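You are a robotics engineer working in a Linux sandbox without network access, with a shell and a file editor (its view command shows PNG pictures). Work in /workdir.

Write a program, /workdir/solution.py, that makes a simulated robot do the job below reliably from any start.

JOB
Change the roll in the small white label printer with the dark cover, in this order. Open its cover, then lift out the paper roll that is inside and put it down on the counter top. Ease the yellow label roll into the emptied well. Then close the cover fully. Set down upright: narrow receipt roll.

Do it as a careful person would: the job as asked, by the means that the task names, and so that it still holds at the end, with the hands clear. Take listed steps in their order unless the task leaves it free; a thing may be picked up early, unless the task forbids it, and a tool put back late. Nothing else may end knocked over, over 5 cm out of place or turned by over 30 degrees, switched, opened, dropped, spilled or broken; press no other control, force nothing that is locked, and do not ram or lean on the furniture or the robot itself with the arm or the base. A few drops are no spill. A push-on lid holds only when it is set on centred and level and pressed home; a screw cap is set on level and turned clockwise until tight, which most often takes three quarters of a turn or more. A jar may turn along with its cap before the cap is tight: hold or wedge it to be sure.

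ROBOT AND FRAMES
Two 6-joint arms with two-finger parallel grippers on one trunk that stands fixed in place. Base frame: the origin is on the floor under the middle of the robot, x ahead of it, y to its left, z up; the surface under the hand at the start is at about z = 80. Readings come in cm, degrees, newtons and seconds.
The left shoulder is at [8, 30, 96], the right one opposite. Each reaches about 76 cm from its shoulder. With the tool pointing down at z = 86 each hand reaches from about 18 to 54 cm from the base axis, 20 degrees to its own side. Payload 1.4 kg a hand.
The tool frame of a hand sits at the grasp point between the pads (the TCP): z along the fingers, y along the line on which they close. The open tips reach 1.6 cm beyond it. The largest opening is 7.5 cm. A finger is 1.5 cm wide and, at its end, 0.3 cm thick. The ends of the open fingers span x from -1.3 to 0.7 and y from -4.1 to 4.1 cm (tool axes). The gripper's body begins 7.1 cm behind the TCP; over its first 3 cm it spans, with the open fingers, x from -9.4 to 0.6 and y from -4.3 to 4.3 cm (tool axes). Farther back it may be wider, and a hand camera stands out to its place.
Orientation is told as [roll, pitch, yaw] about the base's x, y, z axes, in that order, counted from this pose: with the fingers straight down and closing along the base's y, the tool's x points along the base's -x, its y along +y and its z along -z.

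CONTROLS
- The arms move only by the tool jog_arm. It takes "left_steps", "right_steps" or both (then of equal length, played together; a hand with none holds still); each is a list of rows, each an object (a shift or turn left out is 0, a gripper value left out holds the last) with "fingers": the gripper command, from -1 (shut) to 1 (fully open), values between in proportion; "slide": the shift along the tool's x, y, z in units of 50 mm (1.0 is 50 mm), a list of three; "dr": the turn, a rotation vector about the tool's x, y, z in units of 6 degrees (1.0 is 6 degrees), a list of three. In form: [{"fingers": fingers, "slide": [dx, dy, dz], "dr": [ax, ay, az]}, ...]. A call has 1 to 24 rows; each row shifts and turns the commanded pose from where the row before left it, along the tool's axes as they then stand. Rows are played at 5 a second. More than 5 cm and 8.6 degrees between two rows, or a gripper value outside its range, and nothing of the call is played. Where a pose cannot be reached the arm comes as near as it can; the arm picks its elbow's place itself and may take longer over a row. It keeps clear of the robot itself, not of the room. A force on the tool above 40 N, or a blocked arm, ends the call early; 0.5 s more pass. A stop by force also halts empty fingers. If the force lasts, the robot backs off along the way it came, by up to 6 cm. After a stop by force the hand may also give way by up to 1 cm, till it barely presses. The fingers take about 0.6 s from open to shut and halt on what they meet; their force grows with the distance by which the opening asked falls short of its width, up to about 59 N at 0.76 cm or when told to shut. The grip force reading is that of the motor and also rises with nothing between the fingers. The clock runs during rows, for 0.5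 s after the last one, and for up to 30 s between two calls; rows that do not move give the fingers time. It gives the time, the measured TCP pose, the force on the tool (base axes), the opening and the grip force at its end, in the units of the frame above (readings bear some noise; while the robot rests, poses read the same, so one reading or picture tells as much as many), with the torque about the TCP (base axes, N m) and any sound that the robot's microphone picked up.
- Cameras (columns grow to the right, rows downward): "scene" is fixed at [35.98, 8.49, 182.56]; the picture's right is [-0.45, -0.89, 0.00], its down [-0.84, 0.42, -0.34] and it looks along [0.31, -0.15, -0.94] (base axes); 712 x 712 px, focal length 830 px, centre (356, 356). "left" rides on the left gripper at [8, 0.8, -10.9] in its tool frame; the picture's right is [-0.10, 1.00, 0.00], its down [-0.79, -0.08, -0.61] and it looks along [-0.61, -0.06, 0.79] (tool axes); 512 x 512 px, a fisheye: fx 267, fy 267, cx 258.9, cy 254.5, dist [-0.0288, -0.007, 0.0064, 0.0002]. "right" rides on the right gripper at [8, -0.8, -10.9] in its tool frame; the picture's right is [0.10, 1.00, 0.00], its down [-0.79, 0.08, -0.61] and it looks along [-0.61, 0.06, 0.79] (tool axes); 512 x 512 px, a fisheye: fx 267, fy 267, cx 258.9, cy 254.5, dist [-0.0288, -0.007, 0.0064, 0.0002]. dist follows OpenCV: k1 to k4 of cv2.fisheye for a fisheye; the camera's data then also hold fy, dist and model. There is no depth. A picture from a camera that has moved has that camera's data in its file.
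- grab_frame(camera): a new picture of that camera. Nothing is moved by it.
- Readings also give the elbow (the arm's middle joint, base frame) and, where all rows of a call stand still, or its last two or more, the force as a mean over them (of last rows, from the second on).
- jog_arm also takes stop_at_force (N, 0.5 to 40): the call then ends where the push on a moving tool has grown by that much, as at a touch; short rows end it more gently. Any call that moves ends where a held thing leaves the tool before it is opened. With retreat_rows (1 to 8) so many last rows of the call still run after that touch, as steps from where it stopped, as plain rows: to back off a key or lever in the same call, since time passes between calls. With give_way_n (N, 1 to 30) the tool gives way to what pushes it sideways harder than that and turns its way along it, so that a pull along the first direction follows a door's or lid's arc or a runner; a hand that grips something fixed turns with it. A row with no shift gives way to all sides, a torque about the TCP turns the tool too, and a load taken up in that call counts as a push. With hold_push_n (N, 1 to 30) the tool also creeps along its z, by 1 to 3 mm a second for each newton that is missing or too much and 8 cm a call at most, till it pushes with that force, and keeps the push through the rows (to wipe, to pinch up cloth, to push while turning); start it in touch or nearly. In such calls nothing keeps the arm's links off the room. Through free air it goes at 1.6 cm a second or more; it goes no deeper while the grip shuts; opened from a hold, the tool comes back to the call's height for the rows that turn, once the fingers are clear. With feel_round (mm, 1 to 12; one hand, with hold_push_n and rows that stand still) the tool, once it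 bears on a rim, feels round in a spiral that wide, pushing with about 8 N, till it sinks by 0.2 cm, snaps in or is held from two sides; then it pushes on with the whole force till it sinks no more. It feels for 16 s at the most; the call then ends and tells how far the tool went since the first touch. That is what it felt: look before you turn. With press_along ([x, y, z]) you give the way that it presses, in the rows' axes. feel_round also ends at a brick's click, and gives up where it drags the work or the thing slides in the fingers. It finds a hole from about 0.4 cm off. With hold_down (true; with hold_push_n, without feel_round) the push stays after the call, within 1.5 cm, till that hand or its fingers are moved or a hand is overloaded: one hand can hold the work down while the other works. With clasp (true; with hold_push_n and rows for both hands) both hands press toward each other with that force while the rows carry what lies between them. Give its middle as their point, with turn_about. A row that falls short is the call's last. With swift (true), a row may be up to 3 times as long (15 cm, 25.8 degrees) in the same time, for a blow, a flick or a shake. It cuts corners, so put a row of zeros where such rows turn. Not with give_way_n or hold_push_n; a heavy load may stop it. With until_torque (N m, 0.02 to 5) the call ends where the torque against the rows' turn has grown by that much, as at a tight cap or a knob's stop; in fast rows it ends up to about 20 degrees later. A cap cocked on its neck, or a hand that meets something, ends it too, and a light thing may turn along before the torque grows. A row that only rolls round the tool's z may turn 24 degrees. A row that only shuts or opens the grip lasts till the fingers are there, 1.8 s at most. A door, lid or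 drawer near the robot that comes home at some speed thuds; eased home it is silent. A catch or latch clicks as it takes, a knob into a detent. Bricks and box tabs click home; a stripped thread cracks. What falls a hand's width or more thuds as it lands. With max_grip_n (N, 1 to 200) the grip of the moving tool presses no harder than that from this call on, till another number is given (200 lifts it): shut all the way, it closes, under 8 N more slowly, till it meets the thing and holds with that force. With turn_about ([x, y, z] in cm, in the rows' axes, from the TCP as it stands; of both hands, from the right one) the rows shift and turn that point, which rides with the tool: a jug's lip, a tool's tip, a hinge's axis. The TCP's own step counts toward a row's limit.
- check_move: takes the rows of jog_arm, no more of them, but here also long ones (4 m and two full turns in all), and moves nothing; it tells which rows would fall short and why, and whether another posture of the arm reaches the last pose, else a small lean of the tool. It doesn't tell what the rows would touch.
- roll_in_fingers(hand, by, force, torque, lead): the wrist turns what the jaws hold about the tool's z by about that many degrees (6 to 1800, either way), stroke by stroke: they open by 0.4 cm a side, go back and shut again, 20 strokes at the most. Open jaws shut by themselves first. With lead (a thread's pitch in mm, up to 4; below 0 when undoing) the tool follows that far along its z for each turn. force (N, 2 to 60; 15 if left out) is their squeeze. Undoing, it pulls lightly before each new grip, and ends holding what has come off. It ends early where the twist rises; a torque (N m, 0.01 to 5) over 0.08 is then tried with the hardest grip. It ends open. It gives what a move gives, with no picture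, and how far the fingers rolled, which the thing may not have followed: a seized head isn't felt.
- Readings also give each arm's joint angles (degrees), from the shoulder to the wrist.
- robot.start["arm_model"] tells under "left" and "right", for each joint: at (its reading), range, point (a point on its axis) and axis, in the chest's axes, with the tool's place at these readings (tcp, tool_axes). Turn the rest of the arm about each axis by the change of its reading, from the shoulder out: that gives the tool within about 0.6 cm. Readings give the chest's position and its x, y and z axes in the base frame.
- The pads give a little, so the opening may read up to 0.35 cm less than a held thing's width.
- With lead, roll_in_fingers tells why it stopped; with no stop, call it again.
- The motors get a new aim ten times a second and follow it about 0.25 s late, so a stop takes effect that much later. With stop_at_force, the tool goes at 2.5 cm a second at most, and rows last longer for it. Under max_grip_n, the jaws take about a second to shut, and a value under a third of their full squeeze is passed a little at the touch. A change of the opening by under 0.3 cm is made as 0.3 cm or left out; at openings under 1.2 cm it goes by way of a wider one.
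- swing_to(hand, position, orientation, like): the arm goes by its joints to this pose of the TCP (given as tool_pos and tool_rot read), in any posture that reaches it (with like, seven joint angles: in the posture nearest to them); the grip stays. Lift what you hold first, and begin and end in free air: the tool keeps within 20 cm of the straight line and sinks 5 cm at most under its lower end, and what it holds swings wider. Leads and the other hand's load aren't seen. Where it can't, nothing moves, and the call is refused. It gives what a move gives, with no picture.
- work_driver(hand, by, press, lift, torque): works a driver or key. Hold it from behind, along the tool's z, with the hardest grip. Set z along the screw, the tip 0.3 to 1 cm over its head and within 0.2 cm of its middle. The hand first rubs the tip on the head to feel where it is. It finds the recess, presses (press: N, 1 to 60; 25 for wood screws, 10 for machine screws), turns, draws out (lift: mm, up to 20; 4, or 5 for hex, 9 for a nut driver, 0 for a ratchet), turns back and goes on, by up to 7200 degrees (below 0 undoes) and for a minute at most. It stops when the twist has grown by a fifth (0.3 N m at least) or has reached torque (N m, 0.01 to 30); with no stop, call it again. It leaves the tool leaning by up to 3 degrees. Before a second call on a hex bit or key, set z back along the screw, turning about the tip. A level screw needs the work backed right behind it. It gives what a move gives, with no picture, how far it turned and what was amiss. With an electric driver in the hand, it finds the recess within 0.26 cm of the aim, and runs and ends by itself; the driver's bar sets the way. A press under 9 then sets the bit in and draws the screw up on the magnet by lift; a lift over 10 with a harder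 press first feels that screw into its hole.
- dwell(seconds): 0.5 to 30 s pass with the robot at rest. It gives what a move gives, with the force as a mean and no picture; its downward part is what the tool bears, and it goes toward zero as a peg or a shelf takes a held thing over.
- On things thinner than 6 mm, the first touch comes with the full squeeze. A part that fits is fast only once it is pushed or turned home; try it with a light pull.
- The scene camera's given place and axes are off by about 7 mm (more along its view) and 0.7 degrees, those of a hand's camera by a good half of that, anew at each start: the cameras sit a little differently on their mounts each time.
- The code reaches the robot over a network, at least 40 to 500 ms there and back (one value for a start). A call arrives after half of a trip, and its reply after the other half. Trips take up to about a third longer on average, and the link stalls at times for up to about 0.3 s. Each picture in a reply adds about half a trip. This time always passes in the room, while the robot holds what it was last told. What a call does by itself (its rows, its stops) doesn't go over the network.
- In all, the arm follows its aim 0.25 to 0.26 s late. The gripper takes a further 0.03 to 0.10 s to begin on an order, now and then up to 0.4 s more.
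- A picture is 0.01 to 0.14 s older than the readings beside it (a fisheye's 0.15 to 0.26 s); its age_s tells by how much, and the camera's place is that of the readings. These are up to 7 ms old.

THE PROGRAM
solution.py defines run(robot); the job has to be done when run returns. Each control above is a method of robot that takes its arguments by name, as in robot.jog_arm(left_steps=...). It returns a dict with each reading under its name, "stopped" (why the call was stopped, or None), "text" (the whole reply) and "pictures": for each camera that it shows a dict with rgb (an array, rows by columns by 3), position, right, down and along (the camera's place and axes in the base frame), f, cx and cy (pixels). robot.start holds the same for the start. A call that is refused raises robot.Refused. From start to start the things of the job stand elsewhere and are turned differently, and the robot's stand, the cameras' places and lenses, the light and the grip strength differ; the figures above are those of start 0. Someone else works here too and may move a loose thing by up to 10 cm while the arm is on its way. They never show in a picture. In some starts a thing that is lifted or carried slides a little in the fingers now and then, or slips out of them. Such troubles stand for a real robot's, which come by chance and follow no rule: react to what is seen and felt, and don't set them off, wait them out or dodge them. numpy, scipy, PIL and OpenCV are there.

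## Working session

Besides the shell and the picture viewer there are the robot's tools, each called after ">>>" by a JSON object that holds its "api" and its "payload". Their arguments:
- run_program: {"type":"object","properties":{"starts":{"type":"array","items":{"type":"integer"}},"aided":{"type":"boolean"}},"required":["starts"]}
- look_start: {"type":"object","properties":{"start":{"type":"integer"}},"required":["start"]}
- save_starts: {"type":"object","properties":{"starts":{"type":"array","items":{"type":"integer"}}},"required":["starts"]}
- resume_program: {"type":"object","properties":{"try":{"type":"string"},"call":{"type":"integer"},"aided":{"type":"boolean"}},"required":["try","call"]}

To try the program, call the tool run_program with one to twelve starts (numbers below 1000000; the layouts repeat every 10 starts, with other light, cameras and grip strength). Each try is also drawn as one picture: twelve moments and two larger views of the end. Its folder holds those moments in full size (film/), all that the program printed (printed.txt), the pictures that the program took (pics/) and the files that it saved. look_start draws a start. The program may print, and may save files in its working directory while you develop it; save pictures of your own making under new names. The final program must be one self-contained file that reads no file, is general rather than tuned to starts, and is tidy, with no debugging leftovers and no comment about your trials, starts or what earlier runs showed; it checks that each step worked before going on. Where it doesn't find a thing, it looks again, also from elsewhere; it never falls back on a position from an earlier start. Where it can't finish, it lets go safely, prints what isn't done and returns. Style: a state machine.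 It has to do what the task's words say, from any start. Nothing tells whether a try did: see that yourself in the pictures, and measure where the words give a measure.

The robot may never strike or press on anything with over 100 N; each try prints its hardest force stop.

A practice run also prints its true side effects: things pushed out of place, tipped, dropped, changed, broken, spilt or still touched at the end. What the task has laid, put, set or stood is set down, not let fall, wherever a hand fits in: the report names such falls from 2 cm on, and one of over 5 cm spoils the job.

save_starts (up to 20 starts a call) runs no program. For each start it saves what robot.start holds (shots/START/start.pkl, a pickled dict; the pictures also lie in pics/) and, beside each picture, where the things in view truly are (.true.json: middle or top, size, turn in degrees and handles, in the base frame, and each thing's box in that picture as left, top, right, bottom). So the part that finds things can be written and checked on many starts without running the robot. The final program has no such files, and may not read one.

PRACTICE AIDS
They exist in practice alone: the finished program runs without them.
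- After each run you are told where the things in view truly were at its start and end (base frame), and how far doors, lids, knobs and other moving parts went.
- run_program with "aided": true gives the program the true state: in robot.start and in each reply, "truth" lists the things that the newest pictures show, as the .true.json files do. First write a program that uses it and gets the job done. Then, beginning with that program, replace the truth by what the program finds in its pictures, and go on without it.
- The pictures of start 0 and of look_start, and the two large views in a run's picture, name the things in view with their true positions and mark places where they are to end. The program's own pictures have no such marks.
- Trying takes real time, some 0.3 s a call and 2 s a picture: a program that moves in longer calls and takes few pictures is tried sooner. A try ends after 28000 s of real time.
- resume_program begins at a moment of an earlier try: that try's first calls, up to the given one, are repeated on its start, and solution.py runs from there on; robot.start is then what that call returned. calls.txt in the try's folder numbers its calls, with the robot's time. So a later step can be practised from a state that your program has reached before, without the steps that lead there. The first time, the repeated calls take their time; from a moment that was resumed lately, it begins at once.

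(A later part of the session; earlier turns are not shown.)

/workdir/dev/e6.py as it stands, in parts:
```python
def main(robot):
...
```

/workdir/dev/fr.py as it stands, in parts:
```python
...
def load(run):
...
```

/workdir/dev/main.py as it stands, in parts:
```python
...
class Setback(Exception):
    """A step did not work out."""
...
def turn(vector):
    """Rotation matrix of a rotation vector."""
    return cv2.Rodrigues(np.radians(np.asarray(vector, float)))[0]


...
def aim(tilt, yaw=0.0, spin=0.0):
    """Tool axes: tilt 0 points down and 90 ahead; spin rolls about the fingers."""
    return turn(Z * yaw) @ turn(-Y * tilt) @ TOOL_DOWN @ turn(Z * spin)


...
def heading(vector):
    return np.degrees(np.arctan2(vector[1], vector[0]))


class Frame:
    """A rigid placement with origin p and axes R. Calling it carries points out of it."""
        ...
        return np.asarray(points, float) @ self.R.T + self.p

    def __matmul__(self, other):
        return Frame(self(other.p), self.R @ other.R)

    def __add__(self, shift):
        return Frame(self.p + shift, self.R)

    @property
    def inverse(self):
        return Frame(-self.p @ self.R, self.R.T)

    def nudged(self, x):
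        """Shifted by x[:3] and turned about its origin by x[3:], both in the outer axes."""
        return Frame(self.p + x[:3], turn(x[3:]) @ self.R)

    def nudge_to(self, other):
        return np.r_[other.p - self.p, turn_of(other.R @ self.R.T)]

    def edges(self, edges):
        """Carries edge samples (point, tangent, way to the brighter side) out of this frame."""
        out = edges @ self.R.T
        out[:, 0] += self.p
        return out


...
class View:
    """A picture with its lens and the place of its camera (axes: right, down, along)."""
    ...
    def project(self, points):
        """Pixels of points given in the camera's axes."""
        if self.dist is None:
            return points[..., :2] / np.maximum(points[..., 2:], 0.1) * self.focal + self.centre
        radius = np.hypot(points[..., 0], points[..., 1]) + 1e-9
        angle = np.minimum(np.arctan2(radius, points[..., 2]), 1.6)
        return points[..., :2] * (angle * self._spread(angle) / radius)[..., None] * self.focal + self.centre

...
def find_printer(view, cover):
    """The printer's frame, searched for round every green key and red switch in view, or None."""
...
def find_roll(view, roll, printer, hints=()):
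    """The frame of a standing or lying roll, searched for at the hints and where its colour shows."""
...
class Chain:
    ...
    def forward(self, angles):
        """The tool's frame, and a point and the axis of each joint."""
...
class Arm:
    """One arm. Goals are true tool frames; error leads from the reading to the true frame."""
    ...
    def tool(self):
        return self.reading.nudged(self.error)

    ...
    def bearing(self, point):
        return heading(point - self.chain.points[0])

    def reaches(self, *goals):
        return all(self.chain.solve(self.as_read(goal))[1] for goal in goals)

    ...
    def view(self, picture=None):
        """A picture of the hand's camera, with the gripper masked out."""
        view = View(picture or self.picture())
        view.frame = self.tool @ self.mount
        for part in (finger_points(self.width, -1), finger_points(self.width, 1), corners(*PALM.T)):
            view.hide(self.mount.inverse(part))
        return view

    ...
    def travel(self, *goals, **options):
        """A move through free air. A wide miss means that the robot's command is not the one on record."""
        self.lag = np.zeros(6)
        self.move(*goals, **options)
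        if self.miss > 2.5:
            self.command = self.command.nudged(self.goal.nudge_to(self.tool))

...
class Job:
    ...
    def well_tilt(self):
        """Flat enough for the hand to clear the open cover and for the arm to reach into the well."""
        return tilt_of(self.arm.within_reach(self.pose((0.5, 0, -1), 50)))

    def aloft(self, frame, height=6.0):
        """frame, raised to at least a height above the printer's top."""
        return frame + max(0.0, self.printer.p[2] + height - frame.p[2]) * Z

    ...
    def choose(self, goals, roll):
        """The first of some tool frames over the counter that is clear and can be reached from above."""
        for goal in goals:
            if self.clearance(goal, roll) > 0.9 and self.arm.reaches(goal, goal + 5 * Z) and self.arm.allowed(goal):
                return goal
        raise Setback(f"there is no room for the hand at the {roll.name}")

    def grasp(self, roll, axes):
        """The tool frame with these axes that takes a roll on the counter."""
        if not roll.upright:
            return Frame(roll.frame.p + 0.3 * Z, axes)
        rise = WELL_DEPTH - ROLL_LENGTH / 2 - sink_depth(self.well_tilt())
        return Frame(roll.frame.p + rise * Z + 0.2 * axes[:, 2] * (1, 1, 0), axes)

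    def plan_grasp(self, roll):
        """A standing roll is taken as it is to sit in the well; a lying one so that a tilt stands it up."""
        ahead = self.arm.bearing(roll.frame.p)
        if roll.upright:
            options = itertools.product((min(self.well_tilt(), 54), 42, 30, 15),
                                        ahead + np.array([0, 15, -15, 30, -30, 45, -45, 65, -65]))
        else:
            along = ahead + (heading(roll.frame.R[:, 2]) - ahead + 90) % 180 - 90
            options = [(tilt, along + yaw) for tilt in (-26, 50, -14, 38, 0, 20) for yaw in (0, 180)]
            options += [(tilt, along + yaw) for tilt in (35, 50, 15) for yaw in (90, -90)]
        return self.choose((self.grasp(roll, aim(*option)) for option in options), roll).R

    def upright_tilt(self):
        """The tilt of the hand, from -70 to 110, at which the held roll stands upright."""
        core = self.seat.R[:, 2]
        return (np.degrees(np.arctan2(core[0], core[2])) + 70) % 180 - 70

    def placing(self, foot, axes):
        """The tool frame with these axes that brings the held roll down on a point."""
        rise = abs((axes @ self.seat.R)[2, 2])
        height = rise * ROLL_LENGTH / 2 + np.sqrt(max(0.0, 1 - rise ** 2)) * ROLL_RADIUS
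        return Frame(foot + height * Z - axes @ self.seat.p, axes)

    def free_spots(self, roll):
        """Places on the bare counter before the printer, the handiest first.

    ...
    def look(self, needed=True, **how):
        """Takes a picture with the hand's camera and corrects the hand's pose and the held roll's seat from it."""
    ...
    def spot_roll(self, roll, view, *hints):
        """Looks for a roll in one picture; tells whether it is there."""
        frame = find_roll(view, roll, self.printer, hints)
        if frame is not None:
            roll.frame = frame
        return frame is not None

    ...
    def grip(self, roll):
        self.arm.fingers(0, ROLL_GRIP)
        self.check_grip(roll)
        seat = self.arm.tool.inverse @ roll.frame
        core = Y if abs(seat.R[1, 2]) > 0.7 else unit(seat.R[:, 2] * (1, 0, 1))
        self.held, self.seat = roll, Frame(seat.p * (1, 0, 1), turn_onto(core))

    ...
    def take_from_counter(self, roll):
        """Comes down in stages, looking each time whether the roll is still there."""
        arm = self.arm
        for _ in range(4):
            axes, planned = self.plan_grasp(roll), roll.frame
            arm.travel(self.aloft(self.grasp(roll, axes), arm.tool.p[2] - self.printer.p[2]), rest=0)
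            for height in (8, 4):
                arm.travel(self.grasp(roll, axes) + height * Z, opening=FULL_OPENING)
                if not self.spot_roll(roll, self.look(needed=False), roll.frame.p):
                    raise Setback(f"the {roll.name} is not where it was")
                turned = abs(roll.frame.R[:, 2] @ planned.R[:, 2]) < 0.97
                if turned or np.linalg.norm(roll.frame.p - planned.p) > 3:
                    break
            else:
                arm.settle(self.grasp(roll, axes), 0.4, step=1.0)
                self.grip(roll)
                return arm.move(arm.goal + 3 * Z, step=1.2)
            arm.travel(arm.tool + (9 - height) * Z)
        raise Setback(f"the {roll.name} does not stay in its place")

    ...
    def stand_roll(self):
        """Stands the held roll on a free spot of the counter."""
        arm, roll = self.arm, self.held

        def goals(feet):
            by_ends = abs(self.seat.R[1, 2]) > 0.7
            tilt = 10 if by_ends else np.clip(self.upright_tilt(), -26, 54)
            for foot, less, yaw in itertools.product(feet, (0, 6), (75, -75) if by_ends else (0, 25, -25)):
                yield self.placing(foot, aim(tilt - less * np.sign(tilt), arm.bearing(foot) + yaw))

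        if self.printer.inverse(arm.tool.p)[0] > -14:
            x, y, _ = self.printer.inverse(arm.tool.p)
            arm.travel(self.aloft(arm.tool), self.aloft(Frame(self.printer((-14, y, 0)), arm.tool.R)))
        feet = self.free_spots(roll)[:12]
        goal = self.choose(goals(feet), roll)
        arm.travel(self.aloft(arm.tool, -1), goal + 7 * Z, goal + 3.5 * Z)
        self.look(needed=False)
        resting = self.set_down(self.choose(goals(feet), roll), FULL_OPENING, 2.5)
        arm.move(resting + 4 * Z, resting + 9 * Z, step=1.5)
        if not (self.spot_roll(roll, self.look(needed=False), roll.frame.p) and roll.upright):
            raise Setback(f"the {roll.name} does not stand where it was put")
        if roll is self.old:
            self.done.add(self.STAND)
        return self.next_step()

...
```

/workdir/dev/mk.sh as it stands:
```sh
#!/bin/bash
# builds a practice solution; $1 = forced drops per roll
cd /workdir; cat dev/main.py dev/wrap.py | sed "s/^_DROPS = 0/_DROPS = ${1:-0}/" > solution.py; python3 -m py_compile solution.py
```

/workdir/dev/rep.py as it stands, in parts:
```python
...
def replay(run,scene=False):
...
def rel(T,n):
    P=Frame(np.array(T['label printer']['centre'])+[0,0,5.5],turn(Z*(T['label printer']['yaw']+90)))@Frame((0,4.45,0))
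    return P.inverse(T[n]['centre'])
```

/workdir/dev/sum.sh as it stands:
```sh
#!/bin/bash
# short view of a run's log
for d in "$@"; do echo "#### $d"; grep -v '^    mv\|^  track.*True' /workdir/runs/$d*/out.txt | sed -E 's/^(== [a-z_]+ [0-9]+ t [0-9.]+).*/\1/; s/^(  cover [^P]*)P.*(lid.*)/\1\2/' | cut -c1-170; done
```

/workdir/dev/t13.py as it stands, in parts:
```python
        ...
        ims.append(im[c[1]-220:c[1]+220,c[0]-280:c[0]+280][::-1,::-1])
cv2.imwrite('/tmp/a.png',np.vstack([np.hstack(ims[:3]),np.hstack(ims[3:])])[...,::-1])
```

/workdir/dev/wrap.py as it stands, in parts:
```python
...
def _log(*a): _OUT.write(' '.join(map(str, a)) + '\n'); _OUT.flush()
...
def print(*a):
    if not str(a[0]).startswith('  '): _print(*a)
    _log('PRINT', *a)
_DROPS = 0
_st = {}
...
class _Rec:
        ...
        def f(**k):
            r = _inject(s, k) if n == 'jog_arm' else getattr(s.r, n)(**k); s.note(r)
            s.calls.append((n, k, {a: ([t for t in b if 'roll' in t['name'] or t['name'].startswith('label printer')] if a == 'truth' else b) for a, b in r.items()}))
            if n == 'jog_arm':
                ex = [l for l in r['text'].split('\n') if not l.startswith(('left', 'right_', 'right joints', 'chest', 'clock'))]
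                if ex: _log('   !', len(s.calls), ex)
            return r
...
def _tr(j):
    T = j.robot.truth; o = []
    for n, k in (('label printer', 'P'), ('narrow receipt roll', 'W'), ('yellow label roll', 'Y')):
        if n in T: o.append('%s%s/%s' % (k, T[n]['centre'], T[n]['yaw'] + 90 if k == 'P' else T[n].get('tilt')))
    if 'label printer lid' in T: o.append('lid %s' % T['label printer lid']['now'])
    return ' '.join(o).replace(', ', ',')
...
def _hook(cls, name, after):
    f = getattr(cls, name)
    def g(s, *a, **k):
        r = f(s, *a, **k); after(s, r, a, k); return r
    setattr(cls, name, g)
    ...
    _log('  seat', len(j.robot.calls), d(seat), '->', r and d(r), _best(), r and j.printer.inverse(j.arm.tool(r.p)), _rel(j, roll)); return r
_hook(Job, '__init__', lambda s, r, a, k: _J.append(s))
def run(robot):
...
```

View /workdir/runs/019_start10/film.png

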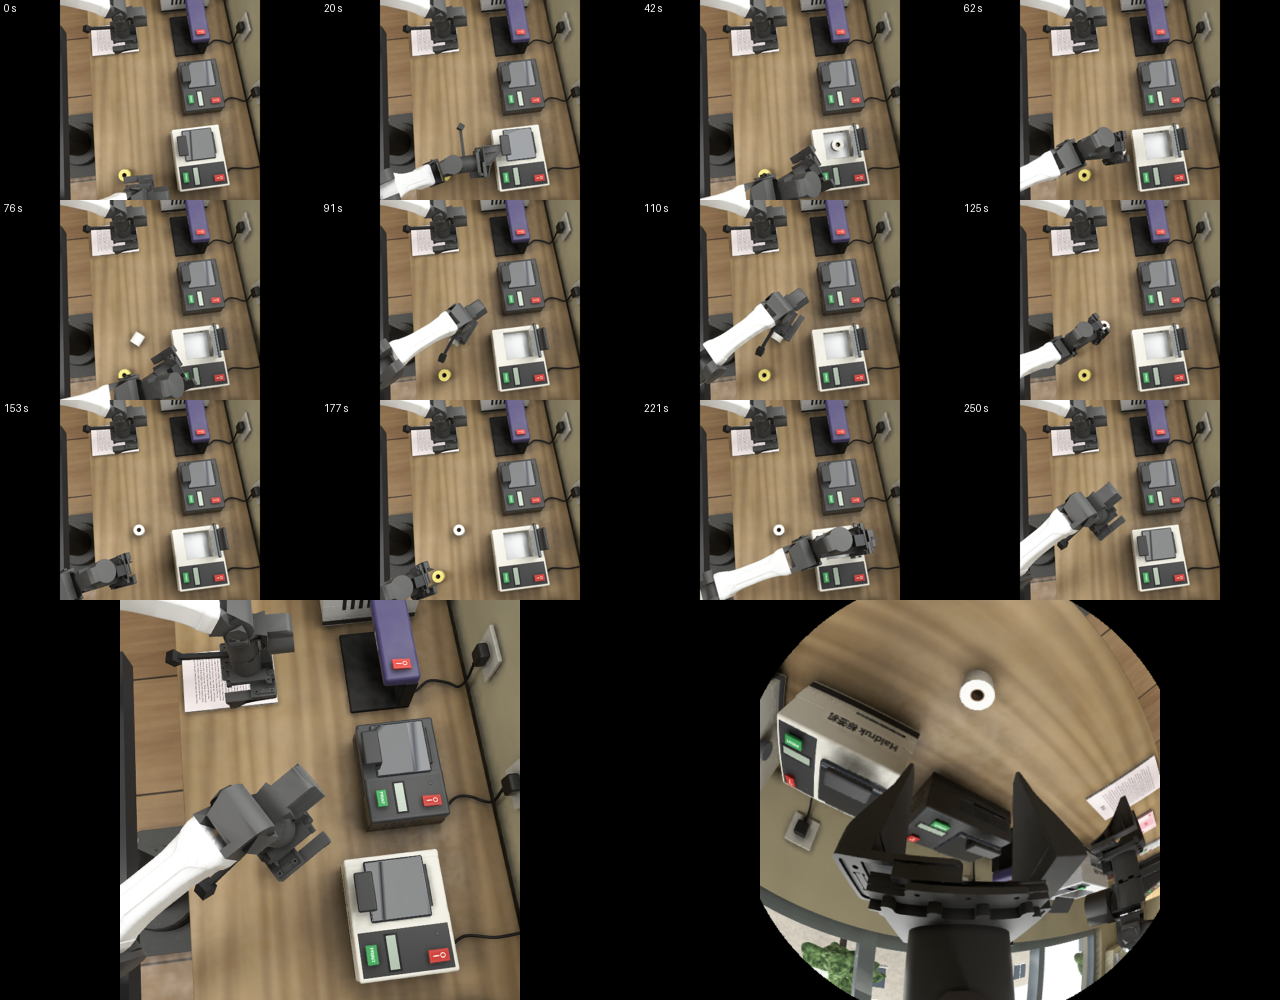

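```bash
cd /workdir/dev && cat > t16.py <<'E'
from rep import *
ims=[]
for run,ids,nm in (('019_start10',(35,55,59,61,80,82,96,178),0),('019_start11',(52,56,58,75),0)):
  for i,j,pic,T,ok in replay(run):
    if i in ids or (run=='019_start11' and 50<i<78):
        v=j.arm.view(pic);t=j.printer(rel(T,'narrow receipt roll'));f=find_roll(v,j.old,j.printer,[t])
        if f is None or len(ims)>=12: continue
        c=v.project(v.frame.inverse(f.p));r=3.6*267/np.linalg.norm(f.p-v.frame.p)
        im=cv2.warpAffine(pic['rgb'],np.array([[150/r,0,150-c[0]*150/r],[0,150/r,150-c[1]*150/r]]),(300,300),flags=cv2.INTER_CUBIC)[::-1,::-1].copy()
        cv2.putText(im,f'{run[-2:]} {i}',(5,20),0,.6,(255,0,0),2);ims.append(im)
while len(ims)<12: ims.append(ims[0]*0)
cv2.imwrite('/tmp/a.png',np.vstack([np.hstack(ims[k:k+4]) for k in (0,4,8)])[...,::-1])
E
python3 t16.py
```

```text
(no output)
```

View /tmp/a.png

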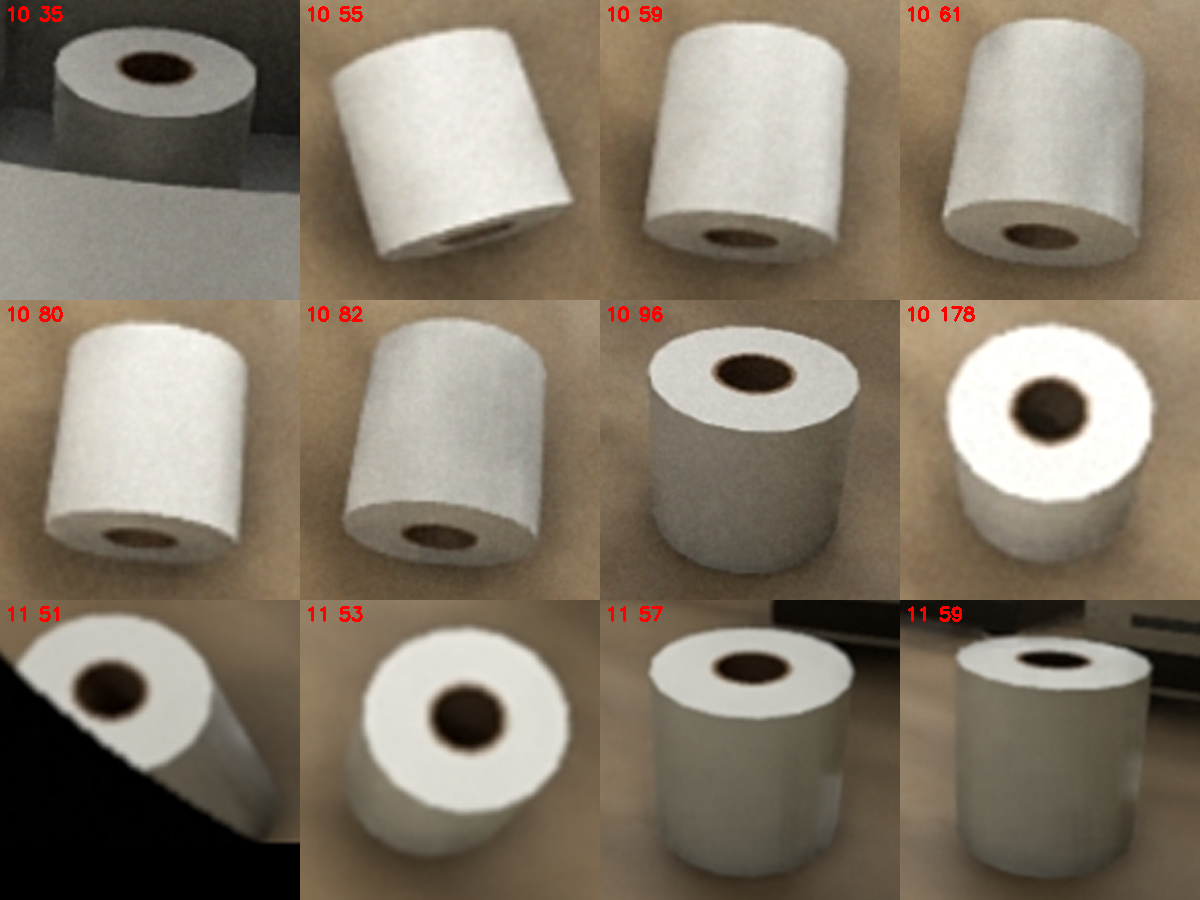

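```bash
cd /workdir/dev && ./sum.sh 019_start13 | sed -n '/DROP yellow/,/draw_cover/p' | cut -c1-130; cat > t17.py <<'E'
from rep import *
st=pickle.load(open('../shots/0/start.pkl','rb'));R=type('R',(),{'start':st});a=Arm(R,'right')
print(a.chain.limits)
for p in ((35,-15),(45,-10),(52,-10),(42,-30),(42,3)):
    o=[]
    for y in range(-180,180,30):
        g=lambda t:Frame((*p,82.5),aim(t,a.bearing(np.array([*p,0]))+y))
        ok=[t for t in range(-30,61,5) if a.reaches(g(t),g(t)+5*Z)]
        o.append(f'{y}:{min(ok)}..{max(ok)}' if ok else f'{y}:-')
    print(p,*o)
E
python3 t17.py
```

```text
DROP yellow roll [-14.2 0.4 6.0]
PRINT load_roll: the move was cut short (injected drop)
== recover 91 t 128.3
PRINT recover: the yellow roll is not in the fingers
== recover 91 t 128.3
== survey 93 t 130.8
  cover 82.4 0.56/39 lid 82.6
== take_roll 98 t 135.2
  spot 100 yellow roll hand True 1.00/60 [-15.2 4.9 -9.1] LYING 45 true [-15.2 4.9 -9.0] tilt 90
  spot 104 yellow roll hand True 0.75/45 [-15.1 4.9 -9.0] LYING 46 true [-15.2 4.9 -9.0] tilt 90
  spot 106 yellow roll hand True 0.73/44 [-15.1 4.9 -9.0] LYING 46 true [-15.2 4.9 -9.0] tilt 90
== load_roll 109 t 149.8
  seat 110 [0.2 0.0 0.2] 140 -> None 0.73/44 None true [-15.6 4.6 -6.5] tilt 91
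== stand_roll 110 t 149.8
  spot 111 old roll scene True 0.95/57 [-19.6 22.3 -9.0] up true [-19.6 22.4 -8.8] tilt 0
  seat 114 [0.2 0.0 0.2] 140 -> None 0.57/34 None true [-22.5 0.1 -5.0] tilt 159
  spot 121 yellow roll hand True 0.75/45 [-22.0 0.8 -8.8] up true [-22.0 0.9 -8.8] tilt 180
== take_roll 121 t 162.7
  spot 123 yellow roll hand True 0.78/47 [-21.9 0.9 -8.9] up true [-22.0 0.9 -8.8] tilt 180
  spot 127 yellow roll hand True 0.83/50 [-21.8 0.9 -8.8] up true [-22.0 0.9 -8.8] tilt 180
  spot 129 yellow roll hand True 0.95/57 [-21.8 0.8 -8.8] up true [-22.0 0.9 -8.8] tilt 180
== load_roll 132 t 176.7
  seat 133 [1.0 0.0 0.7] 49 -> [1.0 -0.0 0.6] 50 0.79/33 [-22.2 0.5 -6.0] true [-22.4 0.6 -6.0] tilt 179
  seat 135 [1.0 -0.0 0.6] 50 -> [1.0 0.0 0.5] 49 0.83/35 [-4.5 -0.1 5.9] true [-4.9 0.2 5.9] tilt 179
  seat 137 [1.0 0.0 0.5] 49 -> [1.0 0.0 0.5] 48 0.83/35 [0.1 -0.1 3.4] true [0.1 -0.1 3.2] tilt 179
  spot 147 yellow roll hand True 0.85/35 [0.4 -0.0 -2.8] up true [0.2 -0.1 -2.8] tilt 180
  cover 82.4 0.57/40 lid 82.6
== draw_cover 149 t 197.4
[[-145.  -85.   30.  -85.    5. -115.]
 [ 170.  115.  167.   85.  175.  115.]]
(35, -15) -180:- -150:- -120:-30..0 -90:-30..45 -60:-30..60 -30:-25..60 0:-20..60 30:-25..60 60:-30..60 90:-30..45 120:-30..0 150:-
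(45, -10) -180:- -150:- -120:-30..0 -90:-30..50 -60:-10..60 -30:-5..60 0:0..60 30:-5..60 60:-10..60 90:-30..50 120:-30..0 150:-
(52, -10) -180:- -150:- -120:-30..-5 -90:-10..15 -60:10..60 -30:10..60 0:10..60 30:10..60 60:10..60 90:-10..15 120:-30..-5 150:-
(42, -30) -180:- -150:- -120:-30..0 -90:-30..50 -60:-30..60 -30:-20..60 0:-15..60 30:-20..60 60:-30..60 90:-30..50 120:-30..0 150:-
(42, 3) -180:- -150:- -120:-30..-5 -90:-30..35 -60:5..60 -30:10..60 0:10..60 30:10..60 60:5..60 90:-30..35 120:-30..-5 150:-
```

```bash
cd /workdir && python3 - <<'E'
s=open('dev/main.py').read()
def rep(a,b,n=1):
    global s
    assert s.count(a)>=1,a
    s=s.replace(a,b)
rep('''    @property
    def upright(self):
        return abs(self.frame.R[2, 2]) > 0.9
''','''    @property
    def upright(self):
        return abs(self.frame.R[2, 2]) > 0.9

    def seen_at(self, frame):
        """Both ends look alike, so a roll that has toppled is taken to point its top the way it went."""
        if self.frame is not None and abs(frame.R[2, 2]) < 0.9:
            top = frame.p - self.frame.p if self.upright else self.frame.R[:, 2]
            if top[:2] @ frame.R[:2, 2] < 0:
                frame = frame @ Frame(R=turn(X * 180))
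        self.frame = frame
''')
rep('''            roll.frame = frame
        return frame is not None''','''            roll.seen_at(frame)
        return frame is not None''')
a=s.index('    def plan_grasp'); b=s.index('    def placing')
s=s[:a]+'''    def plan_grasp(self, roll):
        """A standing roll is taken as it is to sit in the well; a lying one, if it can be, so that a tilt stands it up."""
        if roll.upright:
            yaws = self.arm.bearing(roll.frame.p) + np.array([0, 15, -15, 30, -30, 45, -45, 65, -65])
            options = itertools.product((min(self.well_tilt(), 54), 42, 30, 15), yaws)
        else:
            top = heading(roll.frame.R[:, 2])
            options = [(-26, top), (50, top + 180), (-18, top), (44, top + 180)]
            options += itertools.product((25, 10, 40, 0, 52), top + np.array([0, 180, 90, -90]))
        return self.choose((self.grasp(roll, aim(*option)) for option in options), roll).R

    def plan_placing(self, feet):
        """The tool frame that stands the held roll up, or else lays it crosswise for a better grip."""
        core, tilts = self.seat.R[:, 2], np.arange(-28, 55, 2)
        rises = np.array([(aim(tilt) @ core)[2] for tilt in tilts])
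        if rises.max() > 0.9:
            tilt, yaws = tilts[rises.argmax()], (0, 25, -25, 60, -60, 90, -90)
        elif abs(core[1]) > 0.7:
            tilt, yaws = 30, (0, 15, -15)
        else:
            tilt, yaws = tilts[np.abs(rises).argmin()], (90, -90, 75, -75)
        return self.choose((self.placing(foot, aim(tilt - less * np.sign(tilt), self.arm.bearing(foot) + yaw))
                            for less, foot, yaw in itertools.product((0, 6, 12), feet, yaws)), self.held)

'''+s[b:]
a=s.index('        def goals(feet):'); b=s.index('        if self.printer.inverse(arm.tool.p)[0] > -14:')
s=s[:a].rstrip('\n')+'\n'+s[b:]
rep("self.choose(goals(feet), roll)","self.plan_placing(feet)")
rep('''        if not (self.spot_roll(roll, self.look(needed=False), roll.frame.p) and roll.upright):
            raise Setback(f"the {roll.name} does not stand where it was put")
        if roll is self.old:
''','''        if not self.spot_roll(roll, self.look(needed=False), roll.frame.p):
            raise Setback(f"the {roll.name} is not where it was put")
        if roll is self.old and roll.upright:
''')
rep('''        arm.travel(self.aloft(arm.tool, -1), goal + 7 * Z, goal + 3.5 * Z)
''','''        arm.travel(self.aloft(arm.tool, -1), goal + 7 * Z, goal + 3.5 * Z)
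''')
open('dev/main.py','w').write(s)
w=open('dev/wrap.py').read()
w=w.replace("_hook(Job, '__init__'",'''_FLIP = 0
def _flip(j, r, a, k):
    if _FLIP and not _st.get('flipped'): _st['flipped'] = 1; j.seat = j.seat @ Frame(R=turn(X * 180))
_hook(Job, 'grip', _flip)
_hook(Job, 'choose', lambda s, r, a, k: _log('  choose', s.printer.inverse(r.p), 'tilt %.0f yaw %.0f' % (np.degrees(np.arctan2(-r.R[2, 0], -r.R[2, 2])), heading(r.R[:, 1]) - 90)))
_hook(Job, '__init__\'''')
open('dev/wrap.py','w').write(w)
E
sed -i 's|sed "s/^_DROPS = 0/_DROPS = ${1:-0}/"|sed "s/^_DROPS = 0/_DROPS = ${1:-0}/; s/^_FLIP = 0/_FLIP = ${2:-0}/"|' dev/mk.sh; dev/mk.sh 0 1; grep -n "upright_tilt" dev/main.py; grep -n "^_FLIP\|^_DROPS" solution.py
```

```text
1295:_DROPS = 0
1366:_FLIP = 1
```

>>> {"api": "run_program", "payload": {"starts": [14], "aided": true}}

```text
start 14: the program ran to its end; ended at 77 s after 51 calls; force stops 0; side effects: receipt printer roll tipped; receipt printer roll is still touched; picture: runs/020_start14/film.png
truly, at the start (base frame, cm): label printer lid middle [60.6, -15.6, 92.2], turned to -0.0 degrees (shut 0.0, open 79.0); narrow receipt roll middle [62.0, -15.6, 88.2], turned 90.0 degrees; sales counter top top [54.5, 25.0, 80.0], turned -90.0 degrees; yellow label roll middle [43.0, -9.8, 82.2], turned -70.0 degrees; label printer well top [62.0, -15.6, 86.0], turned -90.0 degrees; bundle of void invoices middle [33.5, 37.0, 80.3], turned -90.0 degrees; label printer print key middle [55.8, -26.4, 91.7], slid to -0.0 (shut 0.0, open 0.4); label printer middle [62.0, -20.0, 85.5], turned -90.0 degrees; label printer power switch middle [67.5, -27.9, 91.5], turned to -7.0 degrees (shut -7.0, open 7.0); uv note checker power switch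 middle [69.7, 28.0, 94.5], turned to -7.0 degrees (shut -7.0, open 7.0); uv note checker middle [66.8, 35.0, 87.0], turned -90.0 degrees; banknote counter start key middle [59.3, 52.6, 95.7], slid to -0.0 (shut 0.0, open 0.4); fresh ribbon cassette middle [30.5, -59.0, 81.4], turned -90.0 degrees; receipt printer lid middle [66.1, 11.9, 90.2], turned to -0.0 degrees (shut 0.0, open 79.0); wad of banknotes middle [32.5, 63.0, 80.5], turned -90.0 degrees; receipt printer print key middle [62.3, 2.1, 89.7], slid to -0.0 (shut 0.0, open 0.4)
truly, at the end (base frame, cm): label printer lid middle [67.3, -15.6, 98.7], turned to 83.6 degrees (shut 0.0, open 79.0); narrow receipt roll middle [45.2, -29.6, 82.4], turned -179.0 degrees; sales counter top top [54.5, 25.0, 80.0], turned -90.0 degrees; yellow label roll middle [43.0, -9.8, 82.2], turned -70.0 degrees; label printer well top [62.0, -15.6, 86.0], turned -90.0 degrees; bundle of void invoices middle [33.5, 37.0, 80.3], turned -90.0 degrees; label printer print key middle [55.8, -26.4, 91.8], slid to -0.0 (shut 0.0, open 0.4); label printer middle [62.0, -20.0, 85.5], turned -90.0 degrees; label printer power switch middle [67.5, -27.9, 91.5], turned to -7.0 degrees (shut -7.0, open 7.0); uv note checker power switch middle [69.7, 28.0, 94.5], turned to -7.0 degrees (shut -7.0, open 7.0); uv note checker middle [66.8, 35.0, 87.0], turned -90.0 degrees; banknote counter start key middle [59.3, 52.6, 95.7], slid to -0.0 (shut 0.0, open 0.4); receipt printer lid middle [66.1, 11.9, 90.2], turned to -0.0 degrees (shut 0.0, open 79.0); fresh ribbon cassette middle [30.5, -59.0, 81.4], turned -90.0 degrees; dot matrix invoice printer lid middle [65.8, -52.8, 95.0], turned to -0.0 degrees (shut 0.0, open 79.0); label printer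 cord middle [79.6, -26.3, 83.7]
truly, parts that move: label printer lid turns from 0 (shut) to 79 (open) degrees: -0 at the start, -0 to 83.6 on the way, 83.6 at the end; label printer print key slides from 0 (shut) to 4 (open) mm: -0 at the start, -0 to -0 on the way, -0 at the end; label printer power switch turns from -7 (shut) to 7 (open) degrees: -7 at the start, -7 to -7 on the way, -7 at the end; uv note checker power switch turns from -7 (shut) to 7 (open) degrees: -7 at the start, -7 to -7 on the way, -7 at the end; banknote counter start key slides from 0 (shut) to 4 (open) mm: -0 at the start, -0 to -0 on the way, -0 at the end; receipt printer lid turns from 0 (shut) to 79 (open) degrees: -0 at the start, -0 to -0 on the way, -0 at the end; receipt printer print key slides from 0 (shut) to 4 (open) mm: -0 at the start, -0 to -0 on the way, -0 at the end; dot matrix invoice printer lid turns from 0 (shut) to 79 (open) degrees: -0 at the start, -0 to -0 on the way, -0 at the end
stand_roll: the move was cut short (stopped in row 3 (right hand): the arm was blocked; the commanded pose is now the measured one)
recover: a place is out of reach
recover: a place is out of reach
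recover: a place is out of reach
recover: a place is out of reach
recover: a place is out of reach
recover: a place is out of reach
recover: a place is out of reach
recover: a place is out of reach
recover: a place is out of reach
recover: a place is out of reach
recover: a place is out of reach
recover: a place is out of reach
recover: a place is out of reach
recover: a place is out of reach
recover: a place is out of reach
recover: a place is out of reach
give_up: a place is out of reach
Not done: stand the old roll on the counter; put the yellow roll into the well; close the cover
```

```bash
cd /workdir && sed -n '/== stand_roll/,/== recover/p' runs/020*/out.txt | cut -c1-220; python3 - <<'E'
import pickle
st,calls=pickle.load(open('runs/020_start14/rec.pkl','rb'))
for i,(n,k,r) in enumerate(calls[-10:]):
    print(n, r.get('right_joint angles'), r.get('right_tool_pos'), r.get('right_elbow'), r['text'][:90].replace('\n','|') if n=='check_move' else '')
E
```

```text
== stand_roll 40 t 59.0 P[62.0,-20.0,85.5]/0.0 W[57.5,-16.0,94.6]/1 Y[43.0,-9.8,82.2]/0 lid 83.6
    mv 41 tcp [-13.9 -0.1 5.8] tilt 48 miss [-0.1 -0.0 0.2] dev [0.0 -0.1 -0.5] lag [0.0 0.0 0.0] w 4.31 F [ 4  2 -1] true [-14.2 -0.6 4.6] tilt 2
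  spot 42 yellow roll scene True 0.88/53 [-19.7 5.8 -8.7] up true [-19.0 5.8 -8.8] tilt 0
  choose [-17.0 -12.7 -8.5] tilt -28 yaw -269
    mv 44 tcp [-17.0 -12.6 -5.1] tilt 27 miss [-0.0 -0.1 0.1] dev [0.1 0.2 0.4] lag [0.0 0.0 0.0] w 4.31 F [0 0 1] true [-16.2 -14.1 -6.4] tilt 76
  seat 45 [1.2 0.0 0.5] 50 -> [1.2 -0.0 0.4] 50 0.98/41 [-17.0 -13.9 -4.9] true [-16.2 -14.1 -6.4] tilt 76
  track 45 True 0.95/36 [-1.0 1.2 0.1 0.3 -3.8 1.7]
  choose [-17.0 -12.8 -8.6] tilt -28 yaw -269
    mv 47 tcp [-17.1 -12.7 -7.5] tilt 27 miss [0.1 -0.1 0.4] dev [-0.3 -0.0 -0.6] lag [0.0 0.0 0.0] w 4.31 F [ 6  3 -2] true [-17.1 -13.9 -7.6] tilt 77
    mv 48 tcp [-17.1 -12.8 -8.4] tilt 28 miss [0.1 0.0 -0.4] dev [-0.1 0.1 0.5] lag [0.1 -0.1 0.3] w 4.31 F [-2 -2  2] true [-17.0 -14.1 -8.4] tilt 79
   ! 49 ['the right forearm leant on something, up to 20 N', 'stops so far: 1', 'stopped in row 3 (right hand): the arm was blocked; the commanded pose is now the measured one']
PRINT stand_roll: the move was cut short (stopped in row 3 (right hand): the arm was blocked; the commanded pose is now the measured one)
== recover 49 t 71.4 P[62.0,-20.0,85.5]/0.0 W[45.2,-29.6,82.4]/83 Y[43.0,-9.8,82.2]/0 lid 83.6
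== stand_roll 49 t 71.4 P[62.0,-20.0,85.5]/0.0 W[45.2,-29.6,82.4]/83 Y[43.0,-9.8,82.2]/0 lid 83.6
  spot 50 yellow roll scene True 0.87/52 [-19.7 5.8 -8.7] up true [-19.0 5.8 -8.8] tilt 0
  choose [-23.9 20.8 -8.6] tilt -28 yaw -222
PRINT give_up: a place is out of reach
PRINT Not done: stand the old roll on the counter; put the yellow roll into the well; close the cover
END P[62.0,-20.0,85.5]/0.0 W[45.2,-29.6,82.4]/83 Y[43.0,-9.8,82.2]/0 lid 83.6 cpu 9 calls 51
grab_frame None None None 
check_move None None None every row is in reach
jog_arm [16.8, 46.5, 0.0, 79.7, 66.5, 114.4, -70.5] [45.86, -29.1, 84.56] [26.2, -23.9, 114.18] 
grab_frame None None None 
check_move None None None every row is in reach
jog_arm [17.5, 46.1, 0.0, 83.6, 63.4, 114.9, -69.9] [45.06, -28.95, 83.42] [25.99, -23.7, 114.31] 
jog_arm [17.6, 46.7, 0.0, 84.9, 61.0, 115.5, -70.1] [45.11, -29.03, 82.48] [26.2, -23.59, 114.13] 
jog_arm [17.5, 47.1, 0.0, 84.8, 60.2, 115.7, -70.0] [45.34, -29.08, 82.25] [26.38, -23.6, 113.99] 
grab_frame None None None 
check_move None None None every row is in reach
```

View /workdir/runs/020_start14/film.png

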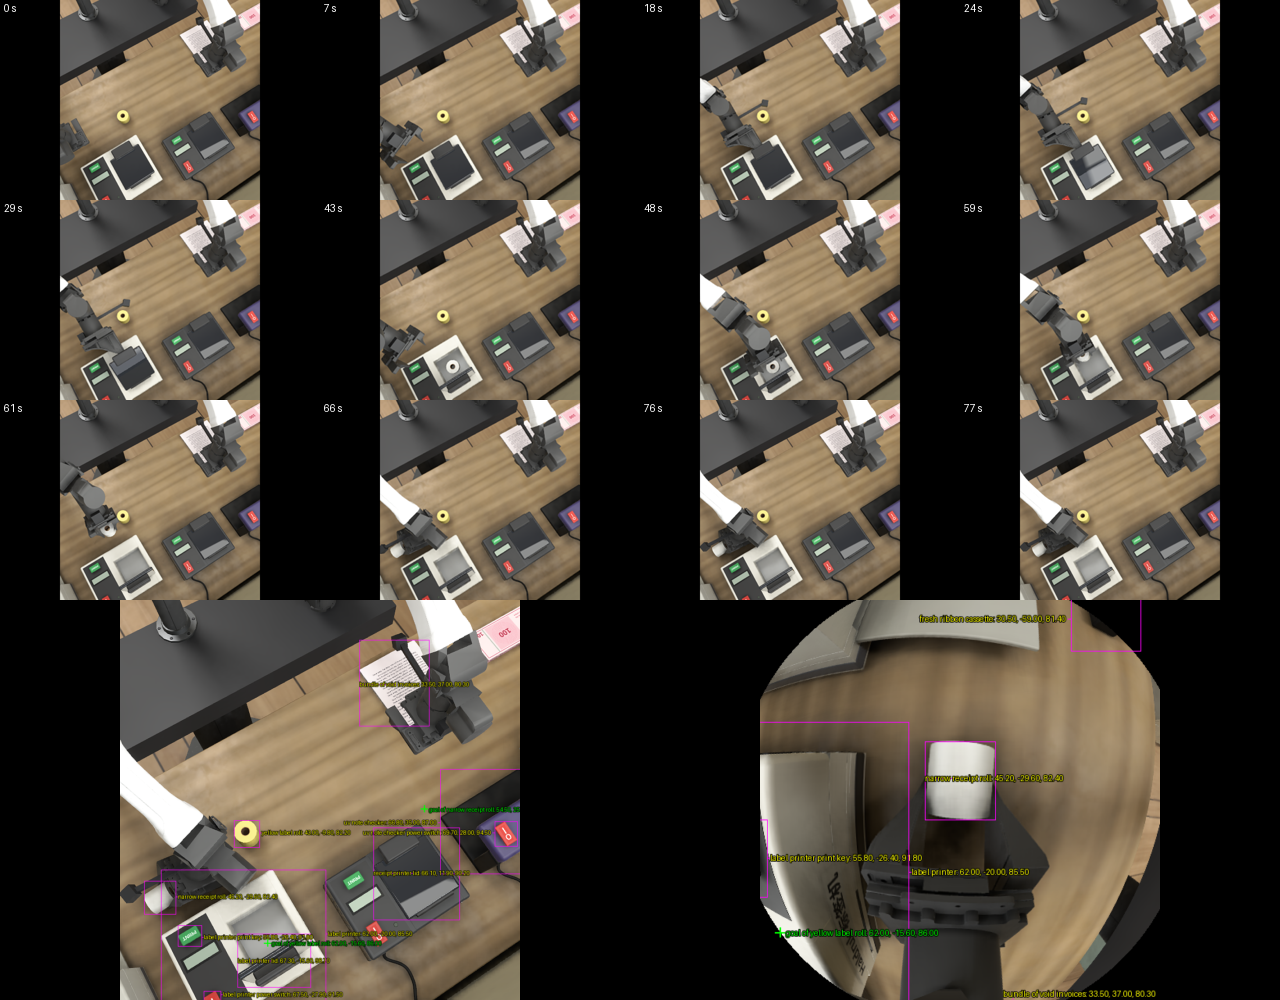

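```bash
cd /workdir && ls runs/020_start14/film runs/020_start14/pics | tail -30 | tr '\n' ' '; python3 - <<'E'
import pickle,cv2,numpy as np
st,calls=pickle.load(open('runs/020_start14/rec.pkl','rb'))
a=calls[-2][2]['pictures']['scene']['rgb'][330:680,0:350]
b=[c for c in calls if c[0]=='grab_frame' and c[1]['camera']=='right'][-1][2]['pictures']['right']['rgb']
g=lambda im:(255*(im/255)**.6).astype('u1')
cv2.imwrite('/tmp/a.png',np.hstack([cv2.resize(g(a),(800,800),interpolation=cv2.INTER_CUBIC),cv2.resize(g(b),(800,800),interpolation=cv2.INTER_CUBIC)])[...,::-1])
print(calls[-3][2]['text'])
E
```

```text
000_right.json 000_right.png 000_scene.json 000_scene.png 003_right.json 003_right.png 006_right.json 006_right.png 008_right.json 008_right.png 011_right.json 011_right.png 013_right.json 013_right.png 015_right.json 015_right.png 019_right.json 019_right.png 037_right.json 037_right.png 039_right.json 039_right.png 043_right.json 043_right.png 052_scene.json 052_scene.png 056_right.json 056_right.png 062_scene.json 062_scene.png clock: 71.4
left_tool_pos: [39.93, 29.72, 88.62]
left_tool_rot: [-0.3, -0.6, -0.6]
left_wrist_force: [-0.1, -0.6, 0.1]
left_moment: [0.01, -0.02, -0.01]
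left_gripper_width: 7.5
left_gripper_force: 0.1
left_joint angles: [0.4, 26.6, 0.0, 93.0, 59.8, 89.7, -0.2]
left_elbow: [19.79, 29.92, 119.6]
right_tool_pos: [45.34, -29.08, 82.25]
right_tool_rot: [3.4, 28.1, 91.1]
right_wrist_force: [0.2, 0.9, 1.1]
right_moment: [-0.09, 0.0, 0.01]
right_gripper_width: 4.31
right_gripper_force: 16.2
right_joint angles: [17.5, 47.1, 0.0, 84.8, 60.2, 115.7, -70.0]
right_elbow: [26.38, -23.6, 113.99]
right joints allow a turn about the tool's z of: [190.0, -40.0]
the right forearm leant on something, up to 20 N
chest position: [-0.0, -0.01, 96.01]
chest axes: [[1.0, 0.0, 0.0], [0.0, 1.0, 0.0], [0.0, 0.0, 1.0]]
stops so far: 1
stopped in row 3 (right hand): the arm was blocked; the commanded pose is now the measured one
```

View /tmp/a.png

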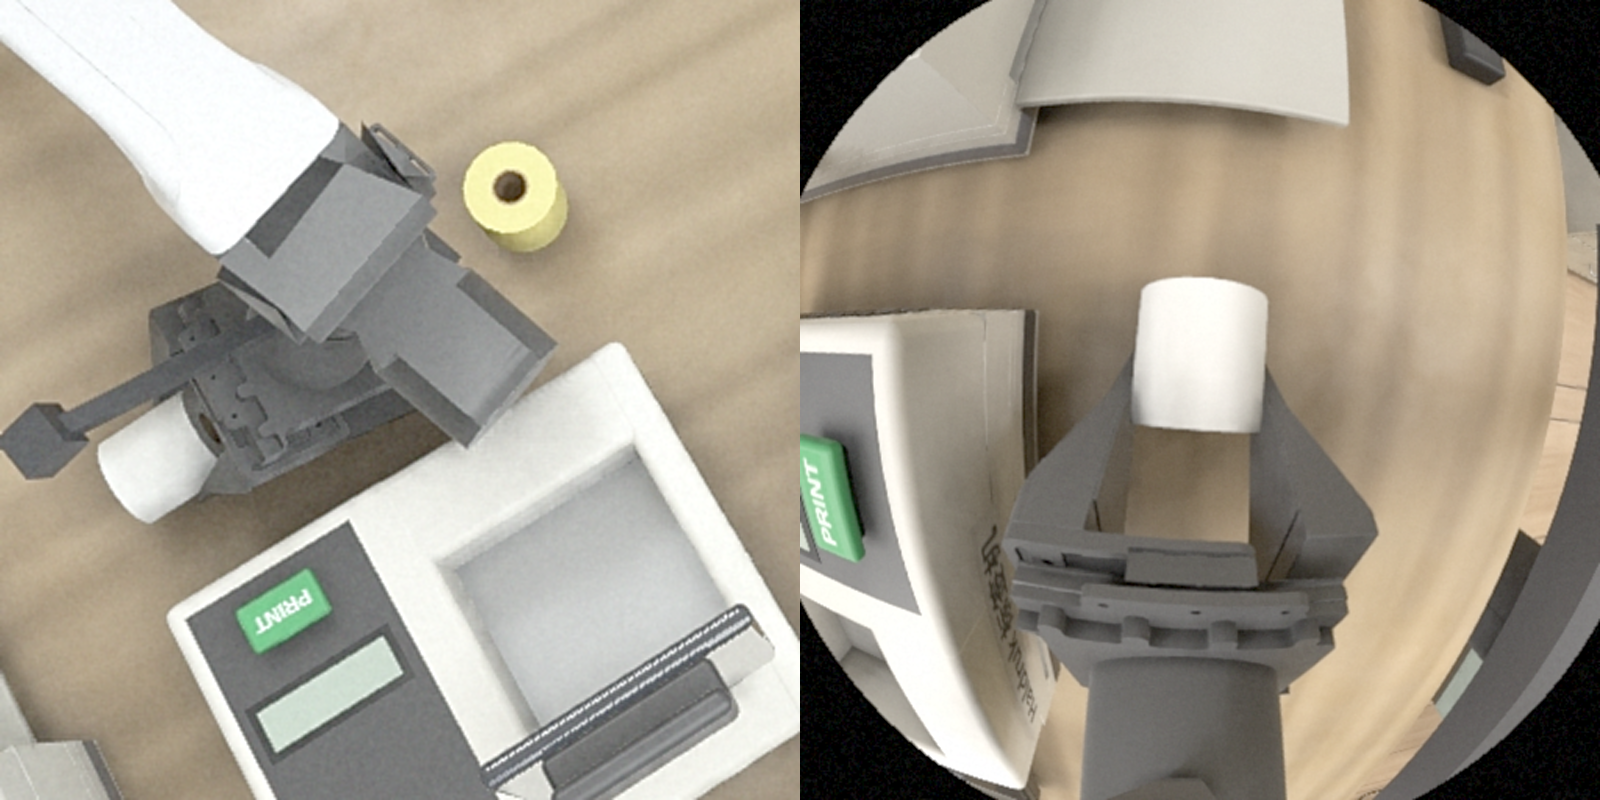

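```bash
cd /workdir/dev && cat > t18.py <<'E'
from rep import *
st,calls=pickle.load(open('../runs/020_start14/rec.pkl','rb'));R=type('R',(),{'start':st});a=Arm(R,'right')
r=calls[-3][2];q=np.delete(r['right_joint angles'],2);tool,P,A=a.chain.forward(q)
print(tool.p,P,A,tool.inverse(P),sep='\n')
v=View(calls[-2][2]['pictures']['scene']);img=(255*(v.rgb/255)**.6).astype('u1');img=cv2.resize(img,None,fx=3,fy=3,interpolation=cv2.INTER_CUBIC)
pr=find_printer(View(st['pictures']['scene']),0);sh=np.array([-1.0,1.2,0.1])
c=tool(np.array([0,0,tool.inverse(P[4])[2]]));print(c)
for k in range(-12,13,2):
    p=v.project(v.frame.inverse(c+sh+k*A[4]))*3;cv2.circle(img,tuple(p.astype(int)),3,(255,0,0),-1);cv2.putText(img,str(k),tuple(p.astype(int)),0,.5,(255,255,0),1)
cv2.imwrite('/tmp/a.png',img[1050:1750,150:950,::-1])
E
python3 t18.py
```

```text
[ 45.3 -29.1  82.3]
[[  6.  -30.   91.9]
 [  7.9 -29.4  96. ]
 [ 26.4 -23.6 114. ]
 [ 47.6 -16.9 102.1]
 [ 49.8 -16.2  94. ]
 [ 45.9 -19.   91.7]]
[[ 0.   0.   1. ]
 [-0.3  1.   0. ]
 [-0.3  1.   0. ]
 [-0.3  1.  -0. ]
 [-0.9 -0.3  0.2]
 [-0.  -0.5 -0.9]]
[[  4.7  39.8  -6.1]
 [  6.1  38.1 -10.1]
 [  9.7  20.7 -29.6]
 [ -1.4  -1.1 -23.3]
 [ -5.8  -3.7 -16.6]
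 [ -4.4   0.  -13.1]]
[ 46.2 -21.3  96.9]
```

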